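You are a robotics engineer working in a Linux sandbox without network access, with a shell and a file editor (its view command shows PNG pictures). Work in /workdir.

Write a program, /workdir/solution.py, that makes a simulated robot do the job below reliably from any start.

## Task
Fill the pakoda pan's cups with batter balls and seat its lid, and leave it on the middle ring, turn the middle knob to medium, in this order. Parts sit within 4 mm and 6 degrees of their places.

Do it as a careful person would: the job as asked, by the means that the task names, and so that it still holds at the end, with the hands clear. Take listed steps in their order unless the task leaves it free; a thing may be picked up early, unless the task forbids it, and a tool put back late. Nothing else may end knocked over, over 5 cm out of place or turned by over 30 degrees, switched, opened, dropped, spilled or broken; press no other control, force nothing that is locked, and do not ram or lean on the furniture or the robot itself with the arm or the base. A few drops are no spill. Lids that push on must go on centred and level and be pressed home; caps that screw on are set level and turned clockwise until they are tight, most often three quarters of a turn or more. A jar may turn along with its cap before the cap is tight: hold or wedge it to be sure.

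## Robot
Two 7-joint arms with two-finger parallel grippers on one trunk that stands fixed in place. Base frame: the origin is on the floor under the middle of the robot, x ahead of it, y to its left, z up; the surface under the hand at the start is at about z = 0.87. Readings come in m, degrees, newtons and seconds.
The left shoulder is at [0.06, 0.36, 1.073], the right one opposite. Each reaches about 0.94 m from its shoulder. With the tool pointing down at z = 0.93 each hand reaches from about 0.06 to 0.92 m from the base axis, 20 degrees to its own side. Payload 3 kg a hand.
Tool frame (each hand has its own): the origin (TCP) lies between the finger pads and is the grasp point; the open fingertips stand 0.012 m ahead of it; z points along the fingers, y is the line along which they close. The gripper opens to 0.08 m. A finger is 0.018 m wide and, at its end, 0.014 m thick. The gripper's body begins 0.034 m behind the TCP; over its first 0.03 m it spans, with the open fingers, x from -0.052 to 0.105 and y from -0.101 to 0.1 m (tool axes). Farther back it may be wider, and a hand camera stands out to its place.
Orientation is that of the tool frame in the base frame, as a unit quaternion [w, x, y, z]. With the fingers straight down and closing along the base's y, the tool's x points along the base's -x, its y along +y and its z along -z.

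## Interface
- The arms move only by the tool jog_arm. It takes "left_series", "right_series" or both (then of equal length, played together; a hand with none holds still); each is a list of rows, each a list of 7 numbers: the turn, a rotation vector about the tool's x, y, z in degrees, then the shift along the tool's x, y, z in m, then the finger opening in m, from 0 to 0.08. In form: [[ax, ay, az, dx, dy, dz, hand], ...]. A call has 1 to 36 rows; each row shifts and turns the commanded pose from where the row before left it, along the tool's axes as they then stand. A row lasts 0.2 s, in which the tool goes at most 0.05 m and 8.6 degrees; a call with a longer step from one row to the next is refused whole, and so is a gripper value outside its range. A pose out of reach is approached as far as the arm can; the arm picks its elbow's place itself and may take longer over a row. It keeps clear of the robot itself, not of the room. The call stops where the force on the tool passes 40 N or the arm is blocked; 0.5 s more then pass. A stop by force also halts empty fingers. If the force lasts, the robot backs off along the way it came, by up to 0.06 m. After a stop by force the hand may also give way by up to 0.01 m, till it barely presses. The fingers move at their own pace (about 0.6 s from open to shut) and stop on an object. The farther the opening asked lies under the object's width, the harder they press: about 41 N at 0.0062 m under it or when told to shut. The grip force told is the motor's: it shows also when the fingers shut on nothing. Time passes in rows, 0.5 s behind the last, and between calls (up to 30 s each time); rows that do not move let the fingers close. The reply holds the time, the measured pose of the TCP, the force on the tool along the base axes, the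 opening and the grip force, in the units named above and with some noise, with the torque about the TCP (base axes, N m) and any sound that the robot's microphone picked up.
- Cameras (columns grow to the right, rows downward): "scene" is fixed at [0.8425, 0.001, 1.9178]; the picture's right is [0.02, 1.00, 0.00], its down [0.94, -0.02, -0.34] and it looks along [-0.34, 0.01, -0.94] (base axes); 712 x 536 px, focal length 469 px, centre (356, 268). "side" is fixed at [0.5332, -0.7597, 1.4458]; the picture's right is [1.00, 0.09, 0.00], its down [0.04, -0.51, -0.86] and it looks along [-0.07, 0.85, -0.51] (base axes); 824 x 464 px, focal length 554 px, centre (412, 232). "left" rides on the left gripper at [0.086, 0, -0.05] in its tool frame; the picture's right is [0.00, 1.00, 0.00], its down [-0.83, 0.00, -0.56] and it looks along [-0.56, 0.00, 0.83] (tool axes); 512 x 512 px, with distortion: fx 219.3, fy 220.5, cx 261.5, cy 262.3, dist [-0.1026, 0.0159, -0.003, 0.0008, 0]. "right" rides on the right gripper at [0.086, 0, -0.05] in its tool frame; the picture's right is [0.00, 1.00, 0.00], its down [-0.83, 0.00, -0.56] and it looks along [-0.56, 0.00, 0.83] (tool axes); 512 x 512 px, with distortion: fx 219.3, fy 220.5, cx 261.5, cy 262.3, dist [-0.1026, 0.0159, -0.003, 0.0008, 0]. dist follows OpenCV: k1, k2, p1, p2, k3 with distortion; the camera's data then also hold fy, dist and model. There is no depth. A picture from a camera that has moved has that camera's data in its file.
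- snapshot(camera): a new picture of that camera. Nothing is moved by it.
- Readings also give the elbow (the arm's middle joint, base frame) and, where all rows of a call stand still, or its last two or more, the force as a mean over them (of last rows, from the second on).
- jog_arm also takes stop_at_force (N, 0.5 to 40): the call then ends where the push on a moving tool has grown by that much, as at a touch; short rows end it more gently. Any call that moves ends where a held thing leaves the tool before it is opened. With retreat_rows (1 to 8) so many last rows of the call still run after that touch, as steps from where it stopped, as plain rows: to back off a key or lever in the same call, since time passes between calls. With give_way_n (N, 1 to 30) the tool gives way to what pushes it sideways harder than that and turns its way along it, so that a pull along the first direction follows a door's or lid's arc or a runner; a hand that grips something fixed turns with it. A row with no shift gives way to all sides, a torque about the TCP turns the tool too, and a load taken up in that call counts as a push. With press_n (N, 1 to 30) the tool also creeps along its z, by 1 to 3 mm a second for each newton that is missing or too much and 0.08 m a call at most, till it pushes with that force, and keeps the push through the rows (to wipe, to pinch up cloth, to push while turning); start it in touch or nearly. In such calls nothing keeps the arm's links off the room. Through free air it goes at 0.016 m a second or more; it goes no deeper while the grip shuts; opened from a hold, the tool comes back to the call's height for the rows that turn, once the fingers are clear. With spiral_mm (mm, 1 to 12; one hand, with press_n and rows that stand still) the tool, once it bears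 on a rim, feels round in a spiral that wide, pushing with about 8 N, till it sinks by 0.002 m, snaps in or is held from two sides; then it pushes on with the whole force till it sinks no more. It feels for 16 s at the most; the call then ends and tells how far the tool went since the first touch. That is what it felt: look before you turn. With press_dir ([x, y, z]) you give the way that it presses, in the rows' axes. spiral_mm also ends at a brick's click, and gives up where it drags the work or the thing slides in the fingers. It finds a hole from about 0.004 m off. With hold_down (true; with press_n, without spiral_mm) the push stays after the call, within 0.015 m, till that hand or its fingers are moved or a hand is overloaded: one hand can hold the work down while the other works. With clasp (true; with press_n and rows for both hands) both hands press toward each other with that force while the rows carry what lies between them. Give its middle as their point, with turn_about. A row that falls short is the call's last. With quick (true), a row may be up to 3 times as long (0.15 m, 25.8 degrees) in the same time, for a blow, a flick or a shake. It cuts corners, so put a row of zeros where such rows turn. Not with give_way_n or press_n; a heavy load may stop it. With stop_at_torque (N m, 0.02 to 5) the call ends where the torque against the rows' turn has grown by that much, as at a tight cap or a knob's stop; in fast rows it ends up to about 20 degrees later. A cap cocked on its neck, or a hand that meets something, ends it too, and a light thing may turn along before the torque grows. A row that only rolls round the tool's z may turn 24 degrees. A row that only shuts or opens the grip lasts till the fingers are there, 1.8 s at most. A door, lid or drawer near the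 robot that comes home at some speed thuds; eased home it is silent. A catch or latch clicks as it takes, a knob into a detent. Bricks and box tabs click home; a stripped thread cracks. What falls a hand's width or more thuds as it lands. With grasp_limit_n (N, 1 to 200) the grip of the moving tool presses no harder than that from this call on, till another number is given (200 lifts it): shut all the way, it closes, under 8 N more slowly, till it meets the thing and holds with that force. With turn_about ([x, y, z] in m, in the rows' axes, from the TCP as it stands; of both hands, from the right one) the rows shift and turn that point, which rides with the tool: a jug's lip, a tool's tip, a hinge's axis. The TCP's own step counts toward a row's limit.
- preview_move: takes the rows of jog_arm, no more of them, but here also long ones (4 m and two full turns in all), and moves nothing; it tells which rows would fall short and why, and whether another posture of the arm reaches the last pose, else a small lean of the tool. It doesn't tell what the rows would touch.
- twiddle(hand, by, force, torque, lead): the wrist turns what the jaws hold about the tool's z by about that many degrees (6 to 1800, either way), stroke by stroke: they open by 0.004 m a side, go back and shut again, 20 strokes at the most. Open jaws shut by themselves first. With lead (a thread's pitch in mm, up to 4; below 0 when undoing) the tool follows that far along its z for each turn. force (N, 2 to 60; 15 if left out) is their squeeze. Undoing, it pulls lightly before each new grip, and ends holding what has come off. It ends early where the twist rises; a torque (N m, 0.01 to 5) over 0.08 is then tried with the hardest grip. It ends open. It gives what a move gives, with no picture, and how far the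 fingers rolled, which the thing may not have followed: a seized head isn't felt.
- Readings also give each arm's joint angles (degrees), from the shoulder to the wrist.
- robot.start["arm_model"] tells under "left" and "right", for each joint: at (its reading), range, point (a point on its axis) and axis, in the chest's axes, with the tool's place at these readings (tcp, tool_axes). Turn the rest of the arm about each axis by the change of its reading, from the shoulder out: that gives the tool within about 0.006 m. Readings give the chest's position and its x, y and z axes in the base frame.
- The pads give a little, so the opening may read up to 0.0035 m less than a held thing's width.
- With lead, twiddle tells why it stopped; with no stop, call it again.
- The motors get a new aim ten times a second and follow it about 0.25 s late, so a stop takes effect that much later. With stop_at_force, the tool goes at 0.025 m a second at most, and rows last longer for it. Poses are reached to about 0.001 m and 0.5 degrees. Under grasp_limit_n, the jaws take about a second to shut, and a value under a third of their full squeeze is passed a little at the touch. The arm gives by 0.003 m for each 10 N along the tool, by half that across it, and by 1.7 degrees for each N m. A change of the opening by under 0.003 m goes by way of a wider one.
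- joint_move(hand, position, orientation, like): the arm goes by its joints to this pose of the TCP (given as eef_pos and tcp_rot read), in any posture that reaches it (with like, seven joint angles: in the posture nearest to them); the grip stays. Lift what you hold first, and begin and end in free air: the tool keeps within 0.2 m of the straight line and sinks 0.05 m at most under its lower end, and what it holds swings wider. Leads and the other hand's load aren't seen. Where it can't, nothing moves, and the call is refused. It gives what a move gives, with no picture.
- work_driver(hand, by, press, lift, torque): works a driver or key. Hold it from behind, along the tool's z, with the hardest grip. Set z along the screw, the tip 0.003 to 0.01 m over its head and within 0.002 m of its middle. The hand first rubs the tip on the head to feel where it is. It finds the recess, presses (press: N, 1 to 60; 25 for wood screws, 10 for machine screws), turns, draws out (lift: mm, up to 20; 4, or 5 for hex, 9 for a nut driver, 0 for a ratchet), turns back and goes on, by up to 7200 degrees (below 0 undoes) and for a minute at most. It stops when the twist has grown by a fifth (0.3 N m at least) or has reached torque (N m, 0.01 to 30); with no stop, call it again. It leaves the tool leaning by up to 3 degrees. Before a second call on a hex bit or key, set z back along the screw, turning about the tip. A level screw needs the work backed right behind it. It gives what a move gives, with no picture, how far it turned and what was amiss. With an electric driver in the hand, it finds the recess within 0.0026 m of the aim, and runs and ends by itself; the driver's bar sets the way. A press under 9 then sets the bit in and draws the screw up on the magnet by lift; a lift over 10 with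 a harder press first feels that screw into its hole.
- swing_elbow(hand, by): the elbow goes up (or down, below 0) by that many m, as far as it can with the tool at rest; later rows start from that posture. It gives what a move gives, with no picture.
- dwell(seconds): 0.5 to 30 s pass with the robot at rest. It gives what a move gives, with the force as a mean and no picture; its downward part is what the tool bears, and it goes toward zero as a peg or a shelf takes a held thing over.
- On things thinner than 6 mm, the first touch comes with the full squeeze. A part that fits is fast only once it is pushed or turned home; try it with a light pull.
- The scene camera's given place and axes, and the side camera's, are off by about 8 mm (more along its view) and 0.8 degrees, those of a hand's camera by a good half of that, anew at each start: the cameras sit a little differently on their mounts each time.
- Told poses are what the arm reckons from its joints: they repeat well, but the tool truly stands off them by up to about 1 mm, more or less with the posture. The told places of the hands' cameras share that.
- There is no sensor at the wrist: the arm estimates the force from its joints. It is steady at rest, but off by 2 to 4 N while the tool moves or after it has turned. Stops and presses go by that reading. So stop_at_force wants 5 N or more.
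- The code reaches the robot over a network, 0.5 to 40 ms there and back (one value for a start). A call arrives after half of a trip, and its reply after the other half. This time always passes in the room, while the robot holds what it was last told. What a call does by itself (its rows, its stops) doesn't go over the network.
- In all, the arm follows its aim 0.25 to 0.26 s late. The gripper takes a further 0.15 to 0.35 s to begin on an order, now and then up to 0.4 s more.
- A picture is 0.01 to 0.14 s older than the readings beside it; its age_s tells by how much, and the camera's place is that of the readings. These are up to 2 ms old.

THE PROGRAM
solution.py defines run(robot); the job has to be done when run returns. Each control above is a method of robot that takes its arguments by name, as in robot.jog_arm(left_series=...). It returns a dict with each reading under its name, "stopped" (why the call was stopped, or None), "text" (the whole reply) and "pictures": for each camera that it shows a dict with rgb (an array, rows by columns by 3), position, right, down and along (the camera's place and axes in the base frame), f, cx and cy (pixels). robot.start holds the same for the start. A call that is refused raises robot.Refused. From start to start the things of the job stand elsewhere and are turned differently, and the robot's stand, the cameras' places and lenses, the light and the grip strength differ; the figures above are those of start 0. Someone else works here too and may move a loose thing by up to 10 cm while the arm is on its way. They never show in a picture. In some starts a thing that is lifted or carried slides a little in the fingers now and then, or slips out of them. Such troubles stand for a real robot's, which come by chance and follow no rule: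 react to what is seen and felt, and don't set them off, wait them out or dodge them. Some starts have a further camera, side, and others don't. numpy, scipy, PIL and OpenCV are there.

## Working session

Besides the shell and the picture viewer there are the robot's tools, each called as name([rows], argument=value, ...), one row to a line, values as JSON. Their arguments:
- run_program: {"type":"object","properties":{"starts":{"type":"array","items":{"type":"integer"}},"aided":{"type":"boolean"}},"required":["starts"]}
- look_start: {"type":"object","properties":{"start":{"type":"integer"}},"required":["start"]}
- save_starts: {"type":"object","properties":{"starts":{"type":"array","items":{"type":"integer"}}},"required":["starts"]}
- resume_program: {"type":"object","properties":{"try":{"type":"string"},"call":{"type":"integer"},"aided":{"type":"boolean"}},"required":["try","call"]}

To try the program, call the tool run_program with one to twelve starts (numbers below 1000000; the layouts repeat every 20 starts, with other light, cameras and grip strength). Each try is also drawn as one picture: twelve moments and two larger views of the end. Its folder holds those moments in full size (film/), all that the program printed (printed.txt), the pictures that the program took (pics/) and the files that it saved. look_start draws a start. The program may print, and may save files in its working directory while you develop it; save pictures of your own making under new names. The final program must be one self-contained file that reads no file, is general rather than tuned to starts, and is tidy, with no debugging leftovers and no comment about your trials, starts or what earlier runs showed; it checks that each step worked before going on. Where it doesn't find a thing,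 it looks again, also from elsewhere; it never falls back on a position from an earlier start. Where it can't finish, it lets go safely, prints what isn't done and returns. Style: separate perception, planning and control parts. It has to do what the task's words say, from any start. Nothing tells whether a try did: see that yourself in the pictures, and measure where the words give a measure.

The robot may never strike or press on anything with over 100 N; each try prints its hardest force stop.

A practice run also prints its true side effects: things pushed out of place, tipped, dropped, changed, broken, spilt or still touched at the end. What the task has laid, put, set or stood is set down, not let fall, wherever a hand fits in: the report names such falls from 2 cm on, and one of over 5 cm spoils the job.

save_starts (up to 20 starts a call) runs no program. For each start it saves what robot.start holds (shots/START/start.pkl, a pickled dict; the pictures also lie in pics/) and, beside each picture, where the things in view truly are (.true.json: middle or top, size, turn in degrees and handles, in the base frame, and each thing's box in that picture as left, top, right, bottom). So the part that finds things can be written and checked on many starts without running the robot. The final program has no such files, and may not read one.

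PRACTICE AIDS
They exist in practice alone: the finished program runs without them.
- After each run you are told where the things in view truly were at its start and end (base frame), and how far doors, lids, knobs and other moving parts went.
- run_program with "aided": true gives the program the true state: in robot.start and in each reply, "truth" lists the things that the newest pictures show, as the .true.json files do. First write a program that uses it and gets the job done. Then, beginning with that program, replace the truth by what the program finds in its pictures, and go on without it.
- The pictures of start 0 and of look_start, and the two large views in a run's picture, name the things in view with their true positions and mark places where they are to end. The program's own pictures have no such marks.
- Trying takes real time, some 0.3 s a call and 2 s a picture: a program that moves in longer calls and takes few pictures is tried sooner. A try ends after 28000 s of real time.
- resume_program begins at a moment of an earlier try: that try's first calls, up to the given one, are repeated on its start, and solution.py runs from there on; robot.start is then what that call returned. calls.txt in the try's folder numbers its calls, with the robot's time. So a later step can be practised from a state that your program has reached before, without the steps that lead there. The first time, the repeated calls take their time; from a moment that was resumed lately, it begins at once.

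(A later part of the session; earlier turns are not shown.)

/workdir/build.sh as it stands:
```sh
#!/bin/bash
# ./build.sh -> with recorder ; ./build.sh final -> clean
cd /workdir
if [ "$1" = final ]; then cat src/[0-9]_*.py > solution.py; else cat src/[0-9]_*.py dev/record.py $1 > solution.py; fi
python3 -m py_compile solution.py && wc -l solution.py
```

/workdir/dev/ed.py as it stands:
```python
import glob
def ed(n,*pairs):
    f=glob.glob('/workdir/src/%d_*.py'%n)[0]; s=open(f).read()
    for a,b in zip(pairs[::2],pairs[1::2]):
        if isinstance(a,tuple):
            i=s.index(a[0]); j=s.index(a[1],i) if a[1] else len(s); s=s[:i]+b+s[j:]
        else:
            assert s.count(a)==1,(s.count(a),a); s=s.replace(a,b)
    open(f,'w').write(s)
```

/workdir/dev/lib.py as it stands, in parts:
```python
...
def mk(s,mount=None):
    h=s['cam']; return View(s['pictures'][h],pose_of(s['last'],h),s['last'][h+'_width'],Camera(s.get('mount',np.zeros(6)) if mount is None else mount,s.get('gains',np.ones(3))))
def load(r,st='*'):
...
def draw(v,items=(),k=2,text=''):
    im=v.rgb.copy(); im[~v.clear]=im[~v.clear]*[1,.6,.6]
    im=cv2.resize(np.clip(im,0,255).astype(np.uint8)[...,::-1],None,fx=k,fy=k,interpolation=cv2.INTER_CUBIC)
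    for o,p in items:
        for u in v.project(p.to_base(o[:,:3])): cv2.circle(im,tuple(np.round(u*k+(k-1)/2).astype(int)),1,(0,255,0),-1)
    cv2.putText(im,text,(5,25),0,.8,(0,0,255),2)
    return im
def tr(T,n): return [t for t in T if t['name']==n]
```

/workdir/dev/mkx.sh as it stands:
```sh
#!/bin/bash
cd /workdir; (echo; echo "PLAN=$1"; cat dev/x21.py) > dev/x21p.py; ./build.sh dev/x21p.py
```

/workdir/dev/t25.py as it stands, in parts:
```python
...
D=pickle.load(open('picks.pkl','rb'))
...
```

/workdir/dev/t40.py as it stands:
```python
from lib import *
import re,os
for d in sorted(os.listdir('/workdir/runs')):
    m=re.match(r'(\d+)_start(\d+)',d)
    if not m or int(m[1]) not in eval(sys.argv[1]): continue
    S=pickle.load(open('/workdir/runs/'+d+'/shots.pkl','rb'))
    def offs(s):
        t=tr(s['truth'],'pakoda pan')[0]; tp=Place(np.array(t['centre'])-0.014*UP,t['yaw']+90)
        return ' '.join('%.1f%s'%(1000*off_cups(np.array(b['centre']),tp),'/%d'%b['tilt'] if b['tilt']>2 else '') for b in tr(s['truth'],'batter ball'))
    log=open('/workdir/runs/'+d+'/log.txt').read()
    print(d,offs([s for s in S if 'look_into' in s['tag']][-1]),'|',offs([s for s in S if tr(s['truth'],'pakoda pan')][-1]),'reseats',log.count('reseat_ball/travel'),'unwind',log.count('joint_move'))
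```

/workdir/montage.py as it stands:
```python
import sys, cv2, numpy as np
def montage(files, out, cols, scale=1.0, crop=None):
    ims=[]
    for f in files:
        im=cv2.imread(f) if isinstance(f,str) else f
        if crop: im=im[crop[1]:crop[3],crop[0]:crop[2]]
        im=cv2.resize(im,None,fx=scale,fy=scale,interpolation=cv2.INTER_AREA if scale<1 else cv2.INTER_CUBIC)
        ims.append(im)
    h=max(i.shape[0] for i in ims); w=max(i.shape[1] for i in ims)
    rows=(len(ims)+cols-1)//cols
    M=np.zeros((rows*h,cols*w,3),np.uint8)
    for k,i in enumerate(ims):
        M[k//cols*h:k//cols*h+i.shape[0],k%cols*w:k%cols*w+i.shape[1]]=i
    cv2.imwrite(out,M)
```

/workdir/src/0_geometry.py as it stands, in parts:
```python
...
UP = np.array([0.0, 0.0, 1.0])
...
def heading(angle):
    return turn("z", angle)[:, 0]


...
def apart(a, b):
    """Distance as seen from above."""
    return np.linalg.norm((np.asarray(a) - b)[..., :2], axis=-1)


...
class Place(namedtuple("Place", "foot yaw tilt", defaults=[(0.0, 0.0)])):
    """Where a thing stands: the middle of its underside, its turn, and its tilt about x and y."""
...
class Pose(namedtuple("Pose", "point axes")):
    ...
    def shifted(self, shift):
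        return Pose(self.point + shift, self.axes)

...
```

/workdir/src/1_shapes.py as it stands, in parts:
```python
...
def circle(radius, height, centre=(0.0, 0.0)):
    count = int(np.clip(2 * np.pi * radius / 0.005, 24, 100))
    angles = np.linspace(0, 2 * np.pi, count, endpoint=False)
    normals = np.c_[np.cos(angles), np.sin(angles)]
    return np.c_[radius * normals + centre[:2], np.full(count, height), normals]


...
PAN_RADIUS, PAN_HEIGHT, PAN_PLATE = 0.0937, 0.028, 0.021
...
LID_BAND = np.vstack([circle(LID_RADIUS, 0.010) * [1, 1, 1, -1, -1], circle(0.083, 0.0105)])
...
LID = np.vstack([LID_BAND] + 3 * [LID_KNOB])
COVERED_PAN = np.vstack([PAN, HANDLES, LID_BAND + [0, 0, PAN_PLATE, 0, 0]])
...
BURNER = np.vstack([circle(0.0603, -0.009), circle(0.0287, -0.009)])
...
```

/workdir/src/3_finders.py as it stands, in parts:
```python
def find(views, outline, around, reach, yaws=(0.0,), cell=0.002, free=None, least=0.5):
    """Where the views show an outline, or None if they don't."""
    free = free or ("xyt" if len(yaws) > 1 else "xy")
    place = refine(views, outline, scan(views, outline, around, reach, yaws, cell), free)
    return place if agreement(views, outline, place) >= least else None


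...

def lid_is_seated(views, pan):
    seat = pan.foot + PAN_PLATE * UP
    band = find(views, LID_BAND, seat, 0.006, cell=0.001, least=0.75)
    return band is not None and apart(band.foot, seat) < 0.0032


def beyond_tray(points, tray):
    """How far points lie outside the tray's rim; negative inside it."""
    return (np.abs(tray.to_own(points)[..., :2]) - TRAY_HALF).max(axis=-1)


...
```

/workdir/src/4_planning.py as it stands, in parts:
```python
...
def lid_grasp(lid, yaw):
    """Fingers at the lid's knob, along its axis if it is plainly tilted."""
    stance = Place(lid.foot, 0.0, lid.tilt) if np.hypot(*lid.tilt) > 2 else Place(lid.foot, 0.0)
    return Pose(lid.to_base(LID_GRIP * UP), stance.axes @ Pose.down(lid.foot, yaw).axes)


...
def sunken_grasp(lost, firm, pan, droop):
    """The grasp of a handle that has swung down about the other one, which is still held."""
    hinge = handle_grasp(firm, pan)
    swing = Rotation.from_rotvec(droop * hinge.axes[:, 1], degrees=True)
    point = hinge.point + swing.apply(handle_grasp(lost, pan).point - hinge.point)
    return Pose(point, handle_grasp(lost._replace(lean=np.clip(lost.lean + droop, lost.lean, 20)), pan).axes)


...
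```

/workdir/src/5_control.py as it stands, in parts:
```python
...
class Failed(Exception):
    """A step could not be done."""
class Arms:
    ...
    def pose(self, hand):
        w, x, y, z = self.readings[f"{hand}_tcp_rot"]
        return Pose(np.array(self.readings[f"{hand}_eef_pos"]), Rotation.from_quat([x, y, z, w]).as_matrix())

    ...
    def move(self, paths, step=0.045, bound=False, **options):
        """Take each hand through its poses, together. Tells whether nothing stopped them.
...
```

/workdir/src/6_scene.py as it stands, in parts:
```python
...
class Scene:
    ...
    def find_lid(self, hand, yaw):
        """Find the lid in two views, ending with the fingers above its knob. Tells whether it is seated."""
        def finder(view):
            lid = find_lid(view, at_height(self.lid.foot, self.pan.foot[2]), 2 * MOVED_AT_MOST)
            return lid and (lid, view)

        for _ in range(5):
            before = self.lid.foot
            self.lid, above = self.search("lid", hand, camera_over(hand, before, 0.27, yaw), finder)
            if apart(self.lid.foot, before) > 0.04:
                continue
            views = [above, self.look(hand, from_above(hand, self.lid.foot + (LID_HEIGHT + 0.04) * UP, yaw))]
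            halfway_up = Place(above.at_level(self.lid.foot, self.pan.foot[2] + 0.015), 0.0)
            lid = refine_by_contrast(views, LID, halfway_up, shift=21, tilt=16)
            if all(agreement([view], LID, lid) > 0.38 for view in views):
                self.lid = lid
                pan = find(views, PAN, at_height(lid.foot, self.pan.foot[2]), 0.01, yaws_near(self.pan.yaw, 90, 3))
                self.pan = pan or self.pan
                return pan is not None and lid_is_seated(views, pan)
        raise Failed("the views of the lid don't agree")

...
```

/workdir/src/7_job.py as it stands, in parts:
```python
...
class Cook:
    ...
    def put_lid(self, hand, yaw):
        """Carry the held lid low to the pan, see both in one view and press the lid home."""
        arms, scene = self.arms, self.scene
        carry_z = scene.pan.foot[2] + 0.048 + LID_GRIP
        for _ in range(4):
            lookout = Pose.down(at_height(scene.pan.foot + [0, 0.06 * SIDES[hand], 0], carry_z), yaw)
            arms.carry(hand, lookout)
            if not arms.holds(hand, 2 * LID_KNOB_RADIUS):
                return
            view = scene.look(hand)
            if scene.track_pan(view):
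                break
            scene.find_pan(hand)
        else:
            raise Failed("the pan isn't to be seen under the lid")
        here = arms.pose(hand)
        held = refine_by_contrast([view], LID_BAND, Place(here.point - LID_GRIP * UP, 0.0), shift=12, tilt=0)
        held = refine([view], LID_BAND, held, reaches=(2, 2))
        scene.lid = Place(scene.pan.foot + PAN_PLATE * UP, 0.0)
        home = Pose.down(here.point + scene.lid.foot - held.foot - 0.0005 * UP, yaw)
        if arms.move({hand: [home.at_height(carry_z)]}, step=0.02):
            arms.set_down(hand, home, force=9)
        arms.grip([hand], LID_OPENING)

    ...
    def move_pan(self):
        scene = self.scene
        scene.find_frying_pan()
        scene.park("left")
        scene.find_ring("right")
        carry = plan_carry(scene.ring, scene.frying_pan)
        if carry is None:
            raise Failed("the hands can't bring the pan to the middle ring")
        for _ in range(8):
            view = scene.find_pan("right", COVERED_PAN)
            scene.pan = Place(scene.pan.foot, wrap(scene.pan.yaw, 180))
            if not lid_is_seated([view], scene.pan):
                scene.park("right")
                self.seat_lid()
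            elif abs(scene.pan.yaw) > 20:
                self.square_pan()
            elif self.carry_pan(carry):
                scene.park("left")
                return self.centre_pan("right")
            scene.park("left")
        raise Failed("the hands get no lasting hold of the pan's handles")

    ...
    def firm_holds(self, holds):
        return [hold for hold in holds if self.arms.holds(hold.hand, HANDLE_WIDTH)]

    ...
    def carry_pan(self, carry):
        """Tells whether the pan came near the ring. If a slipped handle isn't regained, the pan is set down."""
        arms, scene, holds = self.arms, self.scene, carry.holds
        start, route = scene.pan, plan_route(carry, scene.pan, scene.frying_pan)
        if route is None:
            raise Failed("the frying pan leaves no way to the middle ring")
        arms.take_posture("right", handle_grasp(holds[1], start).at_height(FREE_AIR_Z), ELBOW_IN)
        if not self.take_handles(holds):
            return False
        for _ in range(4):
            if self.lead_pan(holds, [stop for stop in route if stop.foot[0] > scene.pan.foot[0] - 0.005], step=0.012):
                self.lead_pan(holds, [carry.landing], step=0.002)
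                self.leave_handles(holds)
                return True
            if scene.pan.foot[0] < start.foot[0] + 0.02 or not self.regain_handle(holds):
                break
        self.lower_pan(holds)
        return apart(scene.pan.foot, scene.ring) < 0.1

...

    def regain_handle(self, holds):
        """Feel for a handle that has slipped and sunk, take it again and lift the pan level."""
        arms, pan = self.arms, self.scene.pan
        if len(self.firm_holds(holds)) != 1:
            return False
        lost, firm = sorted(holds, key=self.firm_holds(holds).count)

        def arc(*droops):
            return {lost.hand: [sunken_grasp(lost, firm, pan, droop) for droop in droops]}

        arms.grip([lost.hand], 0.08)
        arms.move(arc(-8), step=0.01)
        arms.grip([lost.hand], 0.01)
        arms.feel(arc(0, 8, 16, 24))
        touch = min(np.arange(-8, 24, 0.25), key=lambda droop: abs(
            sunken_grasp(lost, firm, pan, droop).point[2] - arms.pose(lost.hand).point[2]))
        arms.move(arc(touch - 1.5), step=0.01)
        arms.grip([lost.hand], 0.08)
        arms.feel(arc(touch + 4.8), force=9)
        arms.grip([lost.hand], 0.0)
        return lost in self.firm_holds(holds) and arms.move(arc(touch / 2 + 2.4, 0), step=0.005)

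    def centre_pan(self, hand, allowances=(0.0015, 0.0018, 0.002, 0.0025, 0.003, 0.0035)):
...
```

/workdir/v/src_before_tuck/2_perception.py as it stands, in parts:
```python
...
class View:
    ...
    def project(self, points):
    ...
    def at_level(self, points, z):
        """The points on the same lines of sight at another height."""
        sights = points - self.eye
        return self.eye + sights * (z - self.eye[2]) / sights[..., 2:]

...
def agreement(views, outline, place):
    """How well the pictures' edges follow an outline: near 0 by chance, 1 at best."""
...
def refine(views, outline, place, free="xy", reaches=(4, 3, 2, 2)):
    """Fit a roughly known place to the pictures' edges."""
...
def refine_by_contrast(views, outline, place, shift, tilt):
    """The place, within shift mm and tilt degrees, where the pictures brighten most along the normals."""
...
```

```bash
cd /workdir/dev && cat > e60.py <<'E'
from ed import ed
ed(3, ('def lid_is_seated', 'def beyond_tray'), '''def fit_lid(views, rough):
    """The lid's place from two views: level if both plainly show it so, else tilted, or None if they disagree."""
    for tilt, least in ((0, 0.68), (16, 0.38)):
        lid = refine_by_contrast(views, LID, rough, shift=21, tilt=tilt)
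        if all(agreement([view], LID, lid) > least for view in views):
            return lid
    return None


def lid_is_seated(views, pan, least=0.83):
    seat = pan.foot + PAN_PLATE * UP
    band = find(views, LID_BAND, seat, 0.006, cell=0.001, least=least)
    return band is not None and apart(band.foot, seat) < 0.0032


''')
ed(6, ('            halfway_up = Place(above', '                self.lid = lid'), '''            lid = fit_lid(views, Place(above.at_level(self.lid.foot, self.pan.foot[2] + 0.015), 0.0))
            if lid is not None:
''')
ed(7, ('        here = arms.pose(hand)\n        held = refine_by', '        if arms.move({hand: [home.at'), '''        scene.lid = Place(scene.pan.foot + PAN_PLATE * UP, 0.0)
        home = lid_grasp(scene.lid, yaw).shifted(-0.001 * UP)
''', '"""Carry the held lid low to the pan, see both in one view and press the lid home."""', '"""Carry the held lid low to the pan, see that the pan is still there and press the lid home."""',
 '''            if not lid_is_seated([view], scene.pan):
                raise Failed("the lid has left''', '''            if not lid_is_seated([view], scene.pan, least=0.74):
                raise Failed("the lid has left''')
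E
python3 e60.py; cd ..; grep -n "regain\|lower_pan" -A1 runs/025_start7/log.txt | cut -c1-230 | head -50; grep -n "lead_pan" -A2 runs/025_start7/log.txt | cut -c1-260 | tail -12; cat dev/x21.py
```

```text
320:167 339.2 move_pan/carry_pan/regain_handle/grip right 1 [0.5887, -0.3323, 0.9778] F [-0.8, -1.0, -1.4] w 0.0796 0.0
321-       [('ring', [0.844, -0.046, 0.916], -90.0, None), (' pan', [0.563, -0.214, 0.944], -93.0, 15), (' lid', [0.557, -0.224, 0.979], -89.0, 15)]
322:  !! 167 move_pan/carry_pan/regain_handle/grip {'stops so far': '1, the hardest at 40 N'}
323:168 340.9 move_pan/carry_pan/regain_handle right 6 [0.5675, -0.3313, 1.0065] F [-2.1, 0.0, -0.8] w 0.0796 0.1
324-       [('ring', [0.844, -0.046, 0.916], -90.0, None), (' pan', [0.563, -0.214, 0.944], -93.0, 15), (' lid', [0.557, -0.224, 0.979], -89.0, 15)]
325:  !! 168 move_pan/carry_pan/regain_handle {'stops so far': '1, the hardest at 40 N'}
326:169 342.5 move_pan/carry_pan/regain_handle/grip right 1 [0.5674, -0.3315, 1.0064] F [-1.0, -0.8, -1.2] w 0.009 0.1
327-       [('ring', [0.844, -0.046, 0.916], -90.0, None), (' pan', [0.563, -0.214, 0.944], -93.0, 15), (' lid', [0.557, -0.224, 0.979], -89.0, 15)]
328:  !! 169 move_pan/carry_pan/regain_handle/grip {'stops so far': '1, the hardest at 40 N'}
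329:170 346.0 move_pan/carry_pan/regain_handle/feel right 30 [0.5815, -0.3302, 0.948] F [2.0, 0.1, 0.0] w 0.009 0.1
330-       [('ring', [0.844, -0.046, 0.916], -90.0, None), (' pan', [0.563, -0.214, 0.943], -93.0, 15), (' lid', [0.557, -0.224, 0.978], -89.0, 15)]
331:  !! 170 move_pan/carry_pan/regain_handle/feel {'stopped': "stopped in row 15 (right hand): the force on the tool changed by as much as was asked; the commanded pose now lies on the row's line, as far along as the tool got", '
332:171 347.1 move_pan/carry_pan/regain_handle right 3 [0.5797, -0.3318, 0.9542] F [1.6, 0.8, 0.3] w 0.009 0.0
333-       [('ring', [0.844, -0.046, 0.916], -90.0, None), (' pan', [0.563, -0.214, 0.943], -93.0, 15), (' lid', [0.557, -0.224, 0.978], -89.0, 15)]
334:  !! 171 move_pan/carry_pan/regain_handle {'stops so far': '1, the hardest at 40 N'}
335:172 348.6 move_pan/carry_pan/regain_handle/grip right 1 [0.5801, -0.3318, 0.9543] F [0.7, 0.2, 0.7] w 0.08 0.1
336-       [('ring', [0.844, -0.046, 0.916], -90.0, None), (' pan', [0.563, -0.214, 0.943], -93.0, 15), (' lid', [0.557, -0.224, 0.978], -89.0, 15)]
337:  !! 172 move_pan/carry_pan/regain_handle/grip {'stops so far': '1, the hardest at 40 N'}
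338:173 349.9 move_pan/carry_pan/regain_handle/feel right 7 [0.5819, -0.3298, 0.9442] F [0.7, -0.3, -0.4] w 0.08 0.0
339-       [('ring', [0.844, -0.046, 0.916], -90.0, None), (' pan', [0.563, -0.214, 0.944], -93.0, 16), (' lid', [0.556, -0.224, 0.978], -89.0, 16)]
340:  !! 173 move_pan/carry_pan/regain_handle/feel {'stopped': "stopped in row 4 (right hand): the force on the tool changed by as much as was asked; the commanded pose now lies on the row's line, as far along as the tool got", 's
341:174 351.4 move_pan/carry_pan/regain_handle/grip right 1 [0.5819, -0.3307, 0.9468] F [-2.9, -2.2, 4.9] w 0.0 27.9
342-       [('ring', [0.844, -0.046, 0.916], -90.0, None), (' pan', [0.563, -0.215, 0.943], -93.0, 17), (' lid', [0.555, -0.224, 0.977], -88.0, 17)]
343:  !! 174 move_pan/carry_pan/regain_handle/grip {'stops so far': '1, the hardest at 40 N'}
344:175 353.1 move_pan/carry_pan/lower_pan/feel left 19 [0.5664, -0.1092, 0.9665] F [-1.4, 0.2, -4.1] w 0.0536 36.2
345-       [('ring', [0.844, -0.046, 0.916], -90.0, None), (' pan', [0.565, -0.215, 0.937], -92.0, 15), (' lid', [0.557, -0.223, 0.972], -88.0, 15)]
346:  !! 175 move_pan/carry_pan/lower_pan/feel {'stopped': "stopped in row 6 (left hand): the force on the tool changed by as much as was asked; the commanded pose now lies on the row's line, as far along as the tool got", 'stops 
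347:176 354.4 move_pan/carry_pan/lower_pan/leave_handles/grip left 1 [0.5655, -0.1102, 0.9647] F [0.1, -1.5, -1.3] w 0.0644 0.0
348:176 354.4 move_pan/carry_pan/lower_pan/leave_handles/grip right 1 [0.5832, -0.332, 0.9507] F [0.6, -1.4, 0.2] w 0.0636 0.4
349-       [('ring', [0.844, -0.046, 0.916], -90.0, None), (' pan', [0.539, -0.218, 0.922], -86.0, 23), (' lid', [0.523, -0.22, 0.955], -81.0, 23)]
350:  !! 176 move_pan/carry_pan/lower_pan/leave_handles/grip {'stops so far': '1, the hardest at 40 N'}
351:177 356.2 move_pan/carry_pan/lower_pan/leave_handles left 6 [0.5583, -0.11, 0.9993] F [-0.2, -0.2, -3.5] w 0.0644 0.1
352:177 356.2 move_pan/carry_pan/lower_pan/leave_handles right 6 [0.5799, -0.3316, 0.9853] F [0.8, -1.3, 0.0] w 0.0636 0.1
353-       [('ring', [0.844, -0.046, 0.916], -90.0, None), (' pan', [0.539, -0.217, 0.92], -88.0, 21), (' lid', [0.524, -0.215, 0.953], -83.0, 21)]
354:  !! 177 move_pan/carry_pan/lower_pan/leave_handles {'stops so far': '1, the hardest at 40 N'}
355-178 360.5 move_pan/park/travel left 19 [0.4199, 0.5005, 1.198] F [-0.8, -0.4, 0.5] w 0.0644 0.0
315:FAULT ('carry_pan/lead_pan', 1, 'r', 0.9)
316:166 337.7 move_pan/carry_pan/lead_pan left 36 [0.5659, -0.1097, 0.9783] F [-6.6, -0.2, -8.2] w 0.0548 35.6
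317:166 337.7 move_pan/carry_pan/lead_pan right 36 [0.5888, -0.3323, 0.9778] F [-0.6, -1.3, -2.0] w 0.0 27.9
318-       [('ring', [0.844, -0.046, 0.916], -90.0, None), (' pan', [0.563, -0.214, 0.944], -93.0, 15), (' lid', [0.557, -0.223, 0.979], -89.0, 15)]
319:  !! 166 move_pan/carry_pan/lead_pan {'stopped': 'self-made (right hand): the held thing left the tool', 'stops so far': '1, the hardest at 40 N'}
320-167 339.2 move_pan/carry_pan/regain_handle/grip right 1 [0.5887, -0.3323, 0.9778] F [-0.8, -1.0, -1.4] w 0.0796 0.0
321-       [('ring', [0.844, -0.046, 0.916], -90.0, None), (' pan', [0.563, -0.214, 0.944], -93.0, 15), (' lid', [0.557, -0.224, 0.979], -89.0, 15)]

# self-made faults, chosen by layout
_LAY={0:(.389,.096),1:(.461,.067),3:(.457,.115),4:(.451,.056),5:(.406,.013),7:(.414,-.003),8:(.359,.198),9:(.356,.014),10:(.404,.113),11:(.343,.08),12:(.449,.058),14:(.408,-.039),15:(.363,.145),16:(.364,.159),17:(.399,.12),19:(.458,.121)}
# (tag end, nth call, hands, share of rows)
_PLAN=PLAN
_run0=_run
def _run(robot):
    p=[t for t in robot.truth if t['name']=='pakoda pan'][0]['centre']
    lay=min(_LAY,key=lambda k:apart(p[:2],_LAY[k])); plan=list(_PLAN[lay]); seen={}
    jog=robot.r.jog_arm
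    class R:
        snapshot=robot.r.snapshot; swing_elbow=robot.r.swing_elbow; joint_move=robot.r.joint_move
        @staticmethod
        def jog_arm(**k):
            tag=_who(); seen[tag]=seen.get(tag,0)+1
            for f in plan:
                if tag.endswith(f[0]+'/jog_arm') and seen[tag]==f[1]:
                    plan.remove(f); L('FAULT',f)
                    for h in SIDES:
                        if h+'_series' in k:
                            rows=[list(r) for r in k[h+'_series']]; n=int(f[3]*(len(rows)-2)); rows=(rows+[[0.]*7 for _ in range(6)])[:n+5]
                            if h[0] in f[2]:
                                for r in rows[n:n+3]: r[6]=min(.08,robot.last[h+'_width']+.016)
                            k[h+'_series']=rows[:36]
                    o=dict(jog(**k)); o['stopped']='self-made (%s hand): the held thing left the tool'%{'l':'left','r':'right'}[f[2][0]]; return o
            return jog(**k)
    robot.r=R
    def lie(cls,name,nth,shift,yaw):
        f=getattr(cls,name); c=[0]
        def w(self,*a,**k):
            c[0]+=1
            if c[0]==nth: L('FAULT',name); self.scene.pan=Place(self.scene.pan.foot+[*shift,0],self.scene.pan.yaw+yaw)
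            return f(self,*a,**k)
        setattr(cls,name,w)
    for f in plan:
        if f[0]=='lie': lie(Cook,*f[1:])
    if ('noswing',0) in plan: Arms.raise_elbow=lambda *a:None
    global ball_release
    br=ball_release; cnt=[0]
    def ball_release(*a):
        cnt[0]+=1; o=br(*a)
        for f in plan:
            if f[:2]==('off',cnt[0]): L('FAULT',f); o=o.shifted([*f[2],0])
        return o
    _run0(robot)
```

```bash
cd /workdir/dev && head -2 x21p.py && cat > e61.py <<'E'
from ed import ed
ed(7, '''            if scene.pan.foot[0] < start.foot[0] + 0.02 or not self.regain_handle(holds):
                break
''', '''            over_tray = scene.pan.foot[0] < start.foot[0] + 0.02
            if over_tray or not any(self.regain_handle(holds, aside) for aside in (0, -0.012, 0.012)):
                break
''',
'''    def regain_handle(self, holds):
        """Feel for a handle that has slipped and sunk, take it again and lift the pan level."""
''', '''    def regain_handle(self, holds, aside):
        """Feel for a handle that has slipped, sunk and maybe swung aside, take it again and lift the pan level."""
''',
'''            return {lost.hand: [sunken_grasp(lost, firm, pan, droop) for droop in droops]}
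''', '''            shift = aside * heading(pan.yaw)
            return {lost.hand: [sunken_grasp(lost, firm, pan, droop).shifted(shift) for droop in droops]}
''',
'''        return lost in self.firm_holds(holds) and arms.move(arc(touch / 2 + 2.4, 0), step=0.005)
''', '''        way_up = [sunken_grasp(lost, firm, pan, droop) for droop in (touch / 2 + 2.4, 0)]
        return lost in self.firm_holds(holds) and arms.move({lost.hand: way_up}, step=0.005)
''')
E
python3 e61.py; ./mkx.sh "{7:[('carry_pan/lead_pan',1,'r',0.9)],5:[('carry_pan/lead_pan',1,'r',0.85)],14:[('carry_pan/lead_pan',1,'r',0.8)]}"
```

```text
PLAN={1:[('off',2,(.006,0)),('off',7,(0,-.006)),('carry_pan/lead_pan',2,'lr',.8)],7:[('off',1,(0,.006)),('off',4,(-.005,.004)),('carry_pan/lead_pan',1,'r',.9)],5:[('off',3,(0,.005)),('carry_pan/lead_pan',1,'l',.8)],10:[('carry_pan/lead_pan',2,'lr',.6)]}
1569 solution.py
```

run_program(starts=[7,5,14], aided=true)

```text
start 7: the program ran to its end; ended at 370 s after 184 calls; force stops 1, the hardest at 41 N; side effects: none; picture: runs/026_start7/film.png
truly, at the start (base frame, m): middle ring top [0.844, -0.046, 0.916], turned -90.0 degrees; pakoda pan middle [0.414, -0.003, 0.888], turned -89.0 degrees; batter ball middle [0.381, -0.188, 0.888], turned -89.0 degrees; batter ball middle [0.505, -0.166, 0.888], turned 157.0 degrees; batter ball middle [0.327, -0.426, 0.884], turned -171.0 degrees; batter ball middle [0.324, -0.194, 0.888], turned -14.0 degrees; batter ball middle [0.515, -0.274, 0.888], turned 43.0 degrees; batter ball middle [0.374, -0.347, 0.888], turned 135.0 degrees; batter ball middle [0.461, -0.432, 0.884], turned -113.0 degrees; glass lid middle [0.409, 0.252, 0.904], turned -89.0 degrees; middle knob middle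 [0.588, -0.256, 0.904], turned to 0.0 degrees (shut 0.0, open 160.0); front right knob middle [0.588, -0.412, 0.904], turned to 0.0 degrees (shut 0.0, open 160.0); back right knob middle [0.588, -0.334, 0.904], turned to 0.0 degrees (shut 0.0, open 160.0); pakoda middle [0.698, 0.148, 0.933], turned 43.0 degrees; frying pan middle [0.704, 0.124, 0.948], turned -114.0 degrees; pakoda middle [0.688, 0.194, 0.933], turned 82.0 degrees
truly, at the end (base frame, m): middle ring top [0.844, -0.046, 0.916], turned -90.0 degrees; pakoda pan middle [0.844, -0.045, 0.93], turned -89.0 degrees; batter ball middle [0.842, -0.046, 0.935], turned -78.0 degrees; batter ball middle [0.892, -0.016, 0.935], turned -171.0 degrees; batter ball middle [0.894, -0.072, 0.935], turned 130.0 degrees; batter ball middle [0.844, 0.01, 0.935], turned 78.0 degrees; batter ball middle [0.796, -0.02, 0.935], turned 14.0 degrees; batter ball middle [0.798, -0.076, 0.935], turned 80.0 degrees; batter ball middle [0.844, -0.106, 0.935], turned -41.0 degrees; glass lid middle [0.844, -0.047, 0.967], turned -89.0 degrees; middle knob middle [0.588, -0.256, 0.904], turned to 129.5 degrees (shut 0.0, open 160.0); front right knob middle [0.588, -0.412, 0.904], turned to 0.0 degrees (shut 0.0, open 160.0); paper towel middle [0.415, -0.67, 0.87], its own corners [[0.308, -0.589, 0.871], [0.334, -0.777, 0.87], [0.522, -0.751, 0.87], [0.496, -0.563, 0.87]], 100% lying open; back right knob middle [0.588, -0.334, 0.904], turned to -0.0 degrees (shut 0.0, open 160.0); batter bowl middle [0.68, 0.655, 0.911], turned -90.0 degrees
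truly, parts that move: middle knob turns from 0 (shut) to 160 (open) degrees: 0 at the start, 0 to 129.5 on the way, 129.5 at the end; front right knob turns from 0 (shut) to 160 (open) degrees: 0 at the start, 0 to 0 on the way, 0 at the end; back right knob turns from 0 (shut) to 160 (open) degrees: 0 at the start, 0 to 0 on the way, -0 at the end; front left knob turns from 0 (shut) to 160 (open) degrees: 160 at the start, 160 to 160 on the way, 160 at the end; back left knob turns from 0 (shut) to 160 (open) degrees: 0 at the start, 0 to 0 on the way, 0 at the end; top pan drawer slides from 0 (shut) to 475 (open) mm: 0 at the start, 0 to 0 on the way, 0 at the end
calls 184 pictures 50 t 369.6
  !! 127 seat_lid/put_lid/set_down/feel {'stopped': "stopped in row 7 (left hand): the force on the tool changed by as much as was
  !! 145 move_pan/carry_pan/lead_pan {'stopped': 'self-made (right hand): the held thing left the tool'}
  !! 149 move_pan/carry_pan/<genexpr>/regain_handle/feel {'stopped': "stopped in row 13 (right hand): the force on the tool change
  !! 153 move_pan/carry_pan/<genexpr>/regain_handle/grip {'stopped': 'stopped in row 1 (right hand): the force on the tool passed

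start 5: the program ran to its end; ended at 414 s after 204 calls; force stops 0; side effects: none; picture: runs/026_start5/film.png
truly, at the start (base frame, m): middle ring top [0.844, 0.004, 0.916], turned -90.0 degrees; pakoda pan middle [0.406, 0.013, 0.888], turned -91.0 degrees; batter ball middle [0.365, -0.171, 0.888], turned -91.0 degrees; batter ball middle [0.489, -0.16, 0.888], turned 168.0 degrees; batter ball middle [0.47, -0.388, 0.884], turned 164.0 degrees; batter ball middle [0.4, -0.237, 0.888], turned 68.0 degrees; batter ball middle [0.317, -0.391, 0.884], turned -3.0 degrees; batter ball middle [0.489, -0.316, 0.888], turned -144.0 degrees; batter ball middle [0.411, -0.378, 0.884], turned 116.0 degrees; glass lid middle [0.412, 0.268, 0.904], turned -91.0 degrees; middle knob middle [0.588, -0.206, 0.904], turned to 0.0 degrees (shut 0.0, open 160.0); pakoda middle [0.698, 0.198, 0.933], turned 43.0 degrees; frying pan middle [0.704, 0.174, 0.948], turned -114.0 degrees; pakoda middle [0.688, 0.244, 0.933], turned 82.0 degrees; pakoda middle [0.734, 0.226, 0.932], turned 129.0 degrees; front left knob middle [0.588, -0.05, 0.904], turned to 160.0 degrees (shut 0.0, open 160.0)
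truly, at the end (base frame, m): middle ring top [0.844, 0.004, 0.916], turned -90.0 degrees; pakoda pan middle [0.841, 0.004, 0.93], turned -88.0 degrees; batter ball middle [0.838, 0.003, 0.935], turned -85.0 degrees; batter ball middle [0.887, 0.035, 0.935], turned -160.0 degrees; batter ball middle [0.842, -0.052, 0.935], turned 179.0 degrees; batter ball middle [0.838, 0.063, 0.935], turned 165.0 degrees; batter ball middle [0.887, -0.023, 0.935], turned -113.0 degrees; batter ball middle [0.79, 0.032, 0.935], turned 168.0 degrees; batter ball middle [0.792, -0.027, 0.935], turned 34.0 degrees; glass lid middle [0.842, 0.005, 0.967], turned -87.0 degrees; middle knob middle [0.588, -0.206, 0.904], turned to 130.5 degrees (shut 0.0, open 160.0); paper towel middle [0.415, -0.62, 0.87], its own corners [[0.308, -0.539, 0.871], [0.334, -0.727, 0.87], [0.522, -0.701, 0.87], [0.496, -0.513, 0.87]], 100% lying open; front right knob middle [0.588, -0.362, 0.904], turned to 0.0 degrees (shut 0.0, open 160.0); back right knob middle [0.588, -0.284, 0.904], turned to -0.0 degrees (shut 0.0, open 160.0); large steel plate middle [0.69, -0.6, 0.882], turned -90.0 degrees; batter bowl middle [0.68, 0.705, 0.911], turned -90.0 degrees
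truly, parts that move: middle knob turns from 0 (shut) to 160 (open) degrees: 0 at the start, 0 to 130.5 on the way, 130.5 at the end; front left knob turns from 0 (shut) to 160 (open) degrees: 160 at the start, 160 to 160 on the way, 160 at the end; front right knob turns from 0 (shut) to 160 (open) degrees: 0 at the start, 0 to 0 on the way, 0 at the end; back left knob turns from 0 (shut) to 160 (open) degrees: 0 at the start, 0 to 0 on the way, 0 at the end; back right knob turns from 0 (shut) to 160 (open) degrees: 0 at the start, 0 to 0 on the way, -0 at the end
calls 204 pictures 55 t 413.6
  !! 165 move_pan/carry_pan/lead_pan {'stopped': 'self-made (right hand): the held thing left the tool'}
  !! 169 move_pan/carry_pan/<genexpr>/regain_handle/feel {'stopped': "stopped in row 13 (right hand): the force on the tool change

start 14: the program ran to its end; ended at 418 s after 209 calls; force stops 0; side effects: none; picture: runs/026_start14/film.png
truly, at the start (base frame, m): middle ring top [0.844, -0.046, 0.916], turned -90.0 degrees; pakoda pan middle [0.408, -0.039, 0.888], turned -89.0 degrees; batter ball middle [0.375, -0.225, 0.888], turned -89.0 degrees; batter ball middle [0.447, -0.224, 0.888], turned -36.0 degrees; batter ball middle [0.494, -0.364, 0.888], turned 116.0 degrees; batter ball middle [0.317, -0.436, 0.884], turned 9.0 degrees; batter ball middle [0.446, -0.441, 0.884], turned 11.0 degrees; batter ball middle [0.425, -0.294, 0.888], turned 158.0 degrees; batter ball middle [0.318, -0.203, 0.888], turned -13.0 degrees; glass lid middle [0.404, 0.216, 0.904], turned -89.0 degrees; middle knob middle [0.588, -0.256, 0.904], turned to 0.0 degrees (shut 0.0, open 160.0); pakoda middle [0.698, 0.148, 0.933], turned 43.0 degrees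; front left knob middle [0.588, -0.1, 0.904], turned to 160.0 degrees (shut 0.0, open 160.0); back right knob middle [0.588, -0.334, 0.904], turned to 0.0 degrees (shut 0.0, open 160.0); front right knob middle [0.588, -0.412, 0.904], turned to 0.0 degrees (shut 0.0, open 160.0); frying pan middle [0.704, 0.124, 0.948], turned -114.0 degrees
truly, at the end (base frame, m): middle ring top [0.844, -0.046, 0.916], turned -90.0 degrees; pakoda pan middle [0.843, -0.045, 0.93], turned -85.0 degrees; batter ball middle [0.837, 0.009, 0.935], turned -17.0 degrees; batter ball middle [0.89, -0.016, 0.935], turned 4.0 degrees; batter ball middle [0.796, -0.081, 0.938], turned 171.0 degrees; batter ball middle [0.892, -0.07, 0.935], turned -92.0 degrees; batter ball middle [0.847, -0.103, 0.935], turned 28.0 degrees; batter ball middle [0.794, -0.02, 0.935], turned 113.0 degrees; batter ball middle [0.843, -0.047, 0.935], turned 20.0 degrees; glass lid middle [0.843, -0.046, 0.967], turned -85.0 degrees; middle knob middle [0.588, -0.256, 0.904], turned to 129.1 degrees (shut 0.0, open 160.0); front right knob middle [0.588, -0.412, 0.904], turned to 0.0 degrees (shut 0.0, open 160.0); paper towel middle [0.415, -0.67, 0.87], its own corners [[0.308, -0.589, 0.871], [0.334, -0.777, 0.87], [0.522, -0.751, 0.87], [0.496, -0.563, 0.87]], 100% lying open; back right knob middle [0.588, -0.334, 0.904], turned to 0.9 degrees (shut 0.0, open 160.0); batter bowl middle [0.68, 0.655, 0.911], turned -90.0 degrees; large steel plate middle [0.69, -0.65, 0.882], turned -90.0 degrees
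truly, parts that move: middle knob turns from 0 (shut) to 160 (open) degrees: 0 at the start, 0 to 129.1 on the way, 129.1 at the end; front left knob turns from 0 (shut) to 160 (open) degrees: 160 at the start, 160 to 160 on the way, 160 at the end; back right knob turns from 0 (shut) to 160 (open) degrees: 0 at the start, 0 to 0.9 on the way, 0.9 at the end; front right knob turns from 0 (shut) to 160 (open) degrees: 0 at the start, 0 to 0 on the way, 0 at the end; back left knob turns from 0 (shut) to 160 (open) degrees: 0 at the start, 0 to 0 on the way, 0 at the end; top pan drawer slides from 0 (shut) to 475 (open) mm: 0 at the start, 0 to 0 on the way, 0 at the end
calls 209 pictures 58 t 418.4
  !! 91 fill_cups/bring_balls/place_ball/carry {'stopped': 'stopped in row 10 (right hand): the held thing left the tool; the comm
  !! 144 seat_lid/put_lid/set_down/feel {'stopped': "stopped in row 7 (left hand): the force on the tool changed by as much as was
  !! 162 move_pan/carry_pan/lead_pan {'stopped': 'self-made (right hand): the held thing left the tool'}
  !! 166 move_pan/carry_pan/<genexpr>/regain_handle/feel {'stopped': "stopped in row 15 (right hand): the force on the tool change
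```

```bash
cd /workdir/dev && python3 t40.py "(26,)" 2>&1 | cut -c1-250 | tail -20; cd ..; grep -n "COVERED_PAN\|support_shift\|plan_slide" runs/026_start5/log.txt | cut -c1-200; python3 - <<'E'
import sys; sys.path.insert(0,'/workdir/dev')
from lib import *
S=load(26,14)
for i,s in enumerate(S):
    if 'look_into_pan' in s['tag'] or i in range(28,36): print(i,s['n'],s['tag'][-30:],[(t['centre'],t['tilt']) for t in tr(s['truth'],'batter ball') if t['tilt']>8])
print(tr(S[20]['truth'],'batter ball')[:2])
E
```

```text
026_start14 2.2 1.8 2.2/79 1.0 1.0 2.7 2.0 | 2.1 3.3 4.0/79 2.2 2.4 2.2 2.0 reseats 0 unwind 1
026_start5 2.0 2.7 1.0 3.2 1.5 2.0 1.8 | 3.2 2.0 1.0 3.2 3.5 2.3 2.0 reseats 2 unwind 1
026_start7 2.0 1.5 3.3 1.4 1.0 2.2 2.2 | 2.2 0.2 1.0 1.4 2.4 2.9 5.1 reseats 0 unwind 1
284:    refine COVERED_PAN [0.4051 0.0144 0.8744] -1.9 [0.82] err [-0.9  0.4  0.4] yaw -92.0 tilt 0
336:    refine COVERED_PAN [0.8303 0.008  0.9164] 1.8 [0.74] err [0.3 1.  0.4] yaw -88.0 tilt 0
337:    support_shift [0.    0.001 0.   ]
340:    plan_slide (Hold(hand='right', lean=20, tilt=5), Place(foot=array([0.8436, 0.0054, 0.9164]), yaw=np.float64(1.7923199308777122), tilt=(0.0, 0.0)))
354:    refine COVERED_PAN [0.8404 0.0053 0.9164] 2.0 [0.7] err [-0.6  1.3  0.4] yaw -88.0 tilt 0
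355:    support_shift [0.    0.001 0.   ]
376:    refine COVERED_PAN [0.8406 0.005  0.9164] 2.0 [0.7] err [-0.4  1.   0.4] yaw -88.0 tilt 0
377:    support_shift [0.    0.001 0.   ]
12 28 ll_cups/look_into_pan/find_pan []
28 80 ll_cups/bring_balls/place_ball []
29 86 ill_cups/bring_balls/pick_ball []
30 88 ill_cups/bring_balls/pick_ball []
31 93 ll_cups/look_into_pan/find_pan [([0.49, -0.315, 0.891], 79)]
32 95 s/bring_balls/find_loose_balls [([0.49, -0.315, 0.891], 79)]
33 97 ill_cups/bring_balls/pick_ball [([0.49, -0.315, 0.891], 79)]
34 99 ill_cups/bring_balls/pick_ball [([0.49, -0.315, 0.891], 79)]
35 103 ll_cups/bring_balls/place_ball [([0.451, -0.016, 0.936], 80)]
42 133 ll_cups/look_into_pan/find_pan [([0.36, -0.07, 0.896], 79)]
[{'name': 'batter ball', 'centre': [0.375, -0.225, 0.888], 'size': [0.034, 0.033, 0.028], 'yaw': -89.0, 'tilt': 0, 'foot_top_z': [0.874, 0.902]}, {'name': 'batter ball', 'centre': [0.456, -0.012, 0.893], 'size': [0.034, 0.033, 0.028], 'yaw': 1.0, 'tilt': 0, 'foot_top_z': [0.879, 0.907]}]
```

```bash
cd /workdir; grep -h "BURNER" runs/026_start5/log.txt | cut -c1-200; grep -h "calibrate \[" runs/026_start5/log.txt | cut -c1-200; cat dev/t40.py; python3 - <<'E'
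import glob,re,numpy as np
np.set_printoptions(precision=1,suppress=True,linewidth=200)
R=[]
for f in sorted(glob.glob('/workdir/runs/0[12]*/log.txt')):
    if int(f.split('/')[3][:3])<13: continue
    L=open(f).read()
    b=re.findall(r'refine BURNER .*err \[([^\]]*)\]',L); p=re.findall(r'refine COVERED_PAN \[0\.8.*err \[([^\]]*)\]',L)
    if b and p: R.append([*map(float,b[-1].split()[:2]),*map(float,p[-1].split()[:2])])
R=np.array(R); print(len(R),R.mean(0),R.std(0)); D=R[:,:2]-R[:,2:]; print(D.mean(0),D.std(0),np.sort(np.hypot(*D.T))[-12:])
E
```

```text
    refine BURNER [0.8414 0.0043 0.9164] 0.0 [0.85] err [-2.6  0.3  0.4] yaw -90.0 tilt None
    calibrate [-1.5 -2.3  3.7] [-0.42  0.34  0.46] [0.4055 0.0131 0.8732] -1.5 err [-0.5  0.1 -0.8] yaw -91.0 tilt 0 [0.85, 0.81, 0.82, 0.86, 0.79]
    calibrate [-3.6 -0.7  0.3] [0.13 0.11 0.36] [0.4054 0.0138 0.8744] -1.6 err [-0.6  0.8  0.4] yaw -91.0 tilt 0 [0.83, 0.81, 0.85, 0.84, 0.82]
from lib import *
import re,os
for d in sorted(os.listdir('/workdir/runs')):
    m=re.match(r'(\d+)_start(\d+)',d)
    if not m or int(m[1]) not in eval(sys.argv[1]): continue
    S=pickle.load(open('/workdir/runs/'+d+'/shots.pkl','rb'))
    def offs(s):
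        t=tr(s['truth'],'pakoda pan')[0]; tp=Place(np.array(t['centre'])-0.014*UP,t['yaw']+90)
        return ' '.join('%.1f%s'%(1000*off_cups(np.array(b['centre']),tp),'/%d'%b['tilt'] if b['tilt']>2 else '') for b in tr(s['truth'],'batter ball'))
    log=open('/workdir/runs/'+d+'/log.txt').read()
    print(d,offs([s for s in S if 'look_into' in s['tag']][-1]),'|',offs([s for s in S if tr(s['truth'],'pakoda pan')][-1]),'reseats',log.count('reseat_ball/travel'),'unwind',log.count('joint_move'))
29 [-0.7 -0.2  2.2  1.4] [ 0.8  1.  12.7  7.7]
[-2.9 -1.6] [12.7  7.8] [ 1.   1.1  1.1  1.1  1.1  1.2  1.3  1.3  1.5  1.8  2.3 82.1]
```

```bash
cd /workdir; python3 - <<'E'
import glob,re,numpy as np
np.set_printoptions(precision=1,suppress=True,linewidth=200)
R=[];N=[]
for f in sorted(glob.glob('/workdir/runs/0[12]*/log.txt')):
    if int(f.split('/')[3][:3])<13: continue
    L=open(f).read()
    b=re.findall(r'refine BURNER .*err \[([^\]]*)\]',L); p=re.findall(r'refine COVERED_PAN \[.*0\.91.*err \[([^\]]*)\]',L)
    if b and p and abs(float(p[-1].split()[0]))<20: R.append([*map(float,b[-1].split()[:2]),*map(float,p[-1].split()[:2])]); N.append(f.split('/')[3])
R=np.array(R); print(len(R),R.mean(0),R.std(0)); D=R[:,:2]-R[:,2:]; print(D.mean(0),D.std(0)); print([(N[i],D[i]) for i in np.argsort(np.hypot(*D.T))[-8:]])
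E
cd dev; python3 - <<'E'
from lib import *
S=load(26,5); s=[s for s in S if 'find_ring' in s['tag']][-1]; v=mk(s)
b=find([v],BURNER,np.array([.844,.004,.9164]),.02)
im=draw(v,[(BURNER,b)],k=5); c=(v.project(b.foot)*5).astype(int); im0=draw(v,[],k=5)
cv2.imwrite('/workdir/v/burner.png',np.hstack([i[c[1]-330:c[1]+330,c[0]-330:c[0]+330] for i in (im0,im)]))
E
```

```text
49 [-0.5 -0.2 -0.1 -0.2] [0.9 1.1 1.  1.2]
[-0.4 -0. ] [0.6 0.6]
[('018_start0', array([-1.1,  0.3])), ('018_start12', array([-0.3,  1.2])), ('018_start19', array([ 0.6, -1.1])), ('015_start13', array([-1.3,  0.2])), ('015_start20', array([-0.8,  1.3])), ('020_start15', array([-1.3,  0.8])), ('013_start0', array([-1.8, -0.3])), ('026_start5', array([-2.2, -0.7]))]
```

View /workdir/v/burner.png

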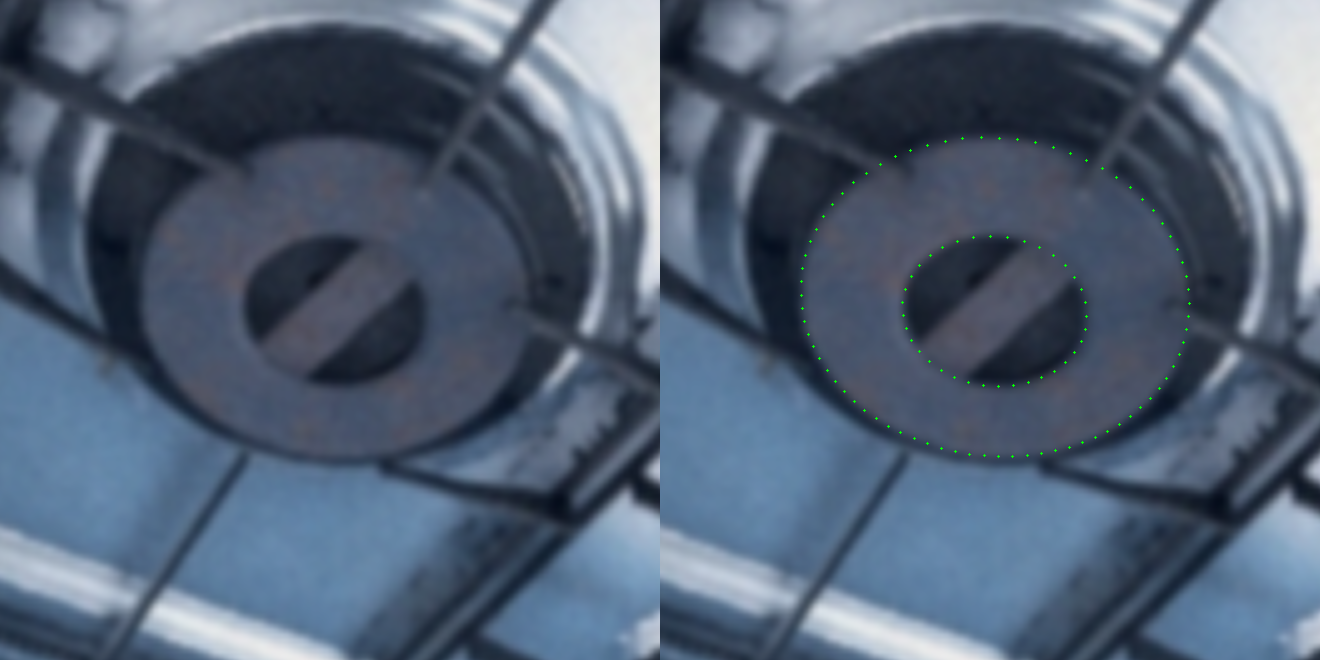

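```bash
cd /workdir/dev; cat > t51.py <<'E'
from lib import *
import re,os
V={'all':BURNER}
o=circle(0.0603,-0.009); i=circle(0.0287,-0.009)
for lim in (-0.7,-0.4,0): V['far%.1f'%lim]=np.vstack([o[o[:,3]*.87+o[:,4]*.5>lim],i]); V['x%.1f'%lim]=np.vstack([o[o[:,3]>lim],i])
V['in2']=np.vstack([o,i,i,i])
D={k:[] for k in V}
for d in sorted(os.listdir('/workdir/runs')):
    m=re.match(r'(\d+)_start(\d+)',d)
    if not m or int(m[1])<13: continue
    try: L=open('/workdir/runs/'+d+'/log.txt').read()
    except: continue
    b=re.findall(r'refine BURNER \[([^\]]*)\].*err \[([^\]]*)\]',L); p=re.findall(r'refine COVERED_PAN \[.*0\.91.*err \[([^\]]*)\]',L)
    if not(b and p and abs(float(p[-1].split()[0]))<20): continue
    est=np.array(b[-1][0].split(),float); true=est-np.array(b[-1][1].split(),float)/1000; pe=np.array(p[-1].split(),float)
    v=mk([s for s in load(int(m[1]),int(m[2])) if 'find_ring' in s['tag']][-1])
    for k,ol in V.items(): D[k].append((1000*(refine([v],ol,Place(est,0.),reaches=(3,2,2)).foot-true)-pe)[:2])
for k,d in D.items(): d=np.array(d); print(k,d.mean(0).round(2),d.std(0).round(2),np.sort(np.hypot(*d.T))[-4:].round(1))
E
python3 t51.py
```

```text
all [-0.44 -0.02] [0.59 0.56] [1.5 1.5 1.8 2.3]
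far-0.7 [-0.27  0.03] [0.62 0.57] [1.3 1.4 1.7 2.3]
x-0.7 [-0.13 -0.04] [0.62 0.56] [1.3 1.4 1.4 2.2]
far-0.4 [-0.12  0.07] [0.63 0.57] [1.3 1.4 1.5 2.3]
x-0.4 [-0.05 -0.09] [0.63 0.56] [1.2 1.3 1.4 2.3]
far0.0 [-0.1   0.11] [0.63 0.57] [1.4 1.5 1.5 2.3]
x0.0 [-0.01 -0.11] [0.63 0.56] [1.2 1.3 1.5 2.3]
in2 [-0.44 -0.01] [0.58 0.56] [1.5 1.5 1.7 2.3]
```

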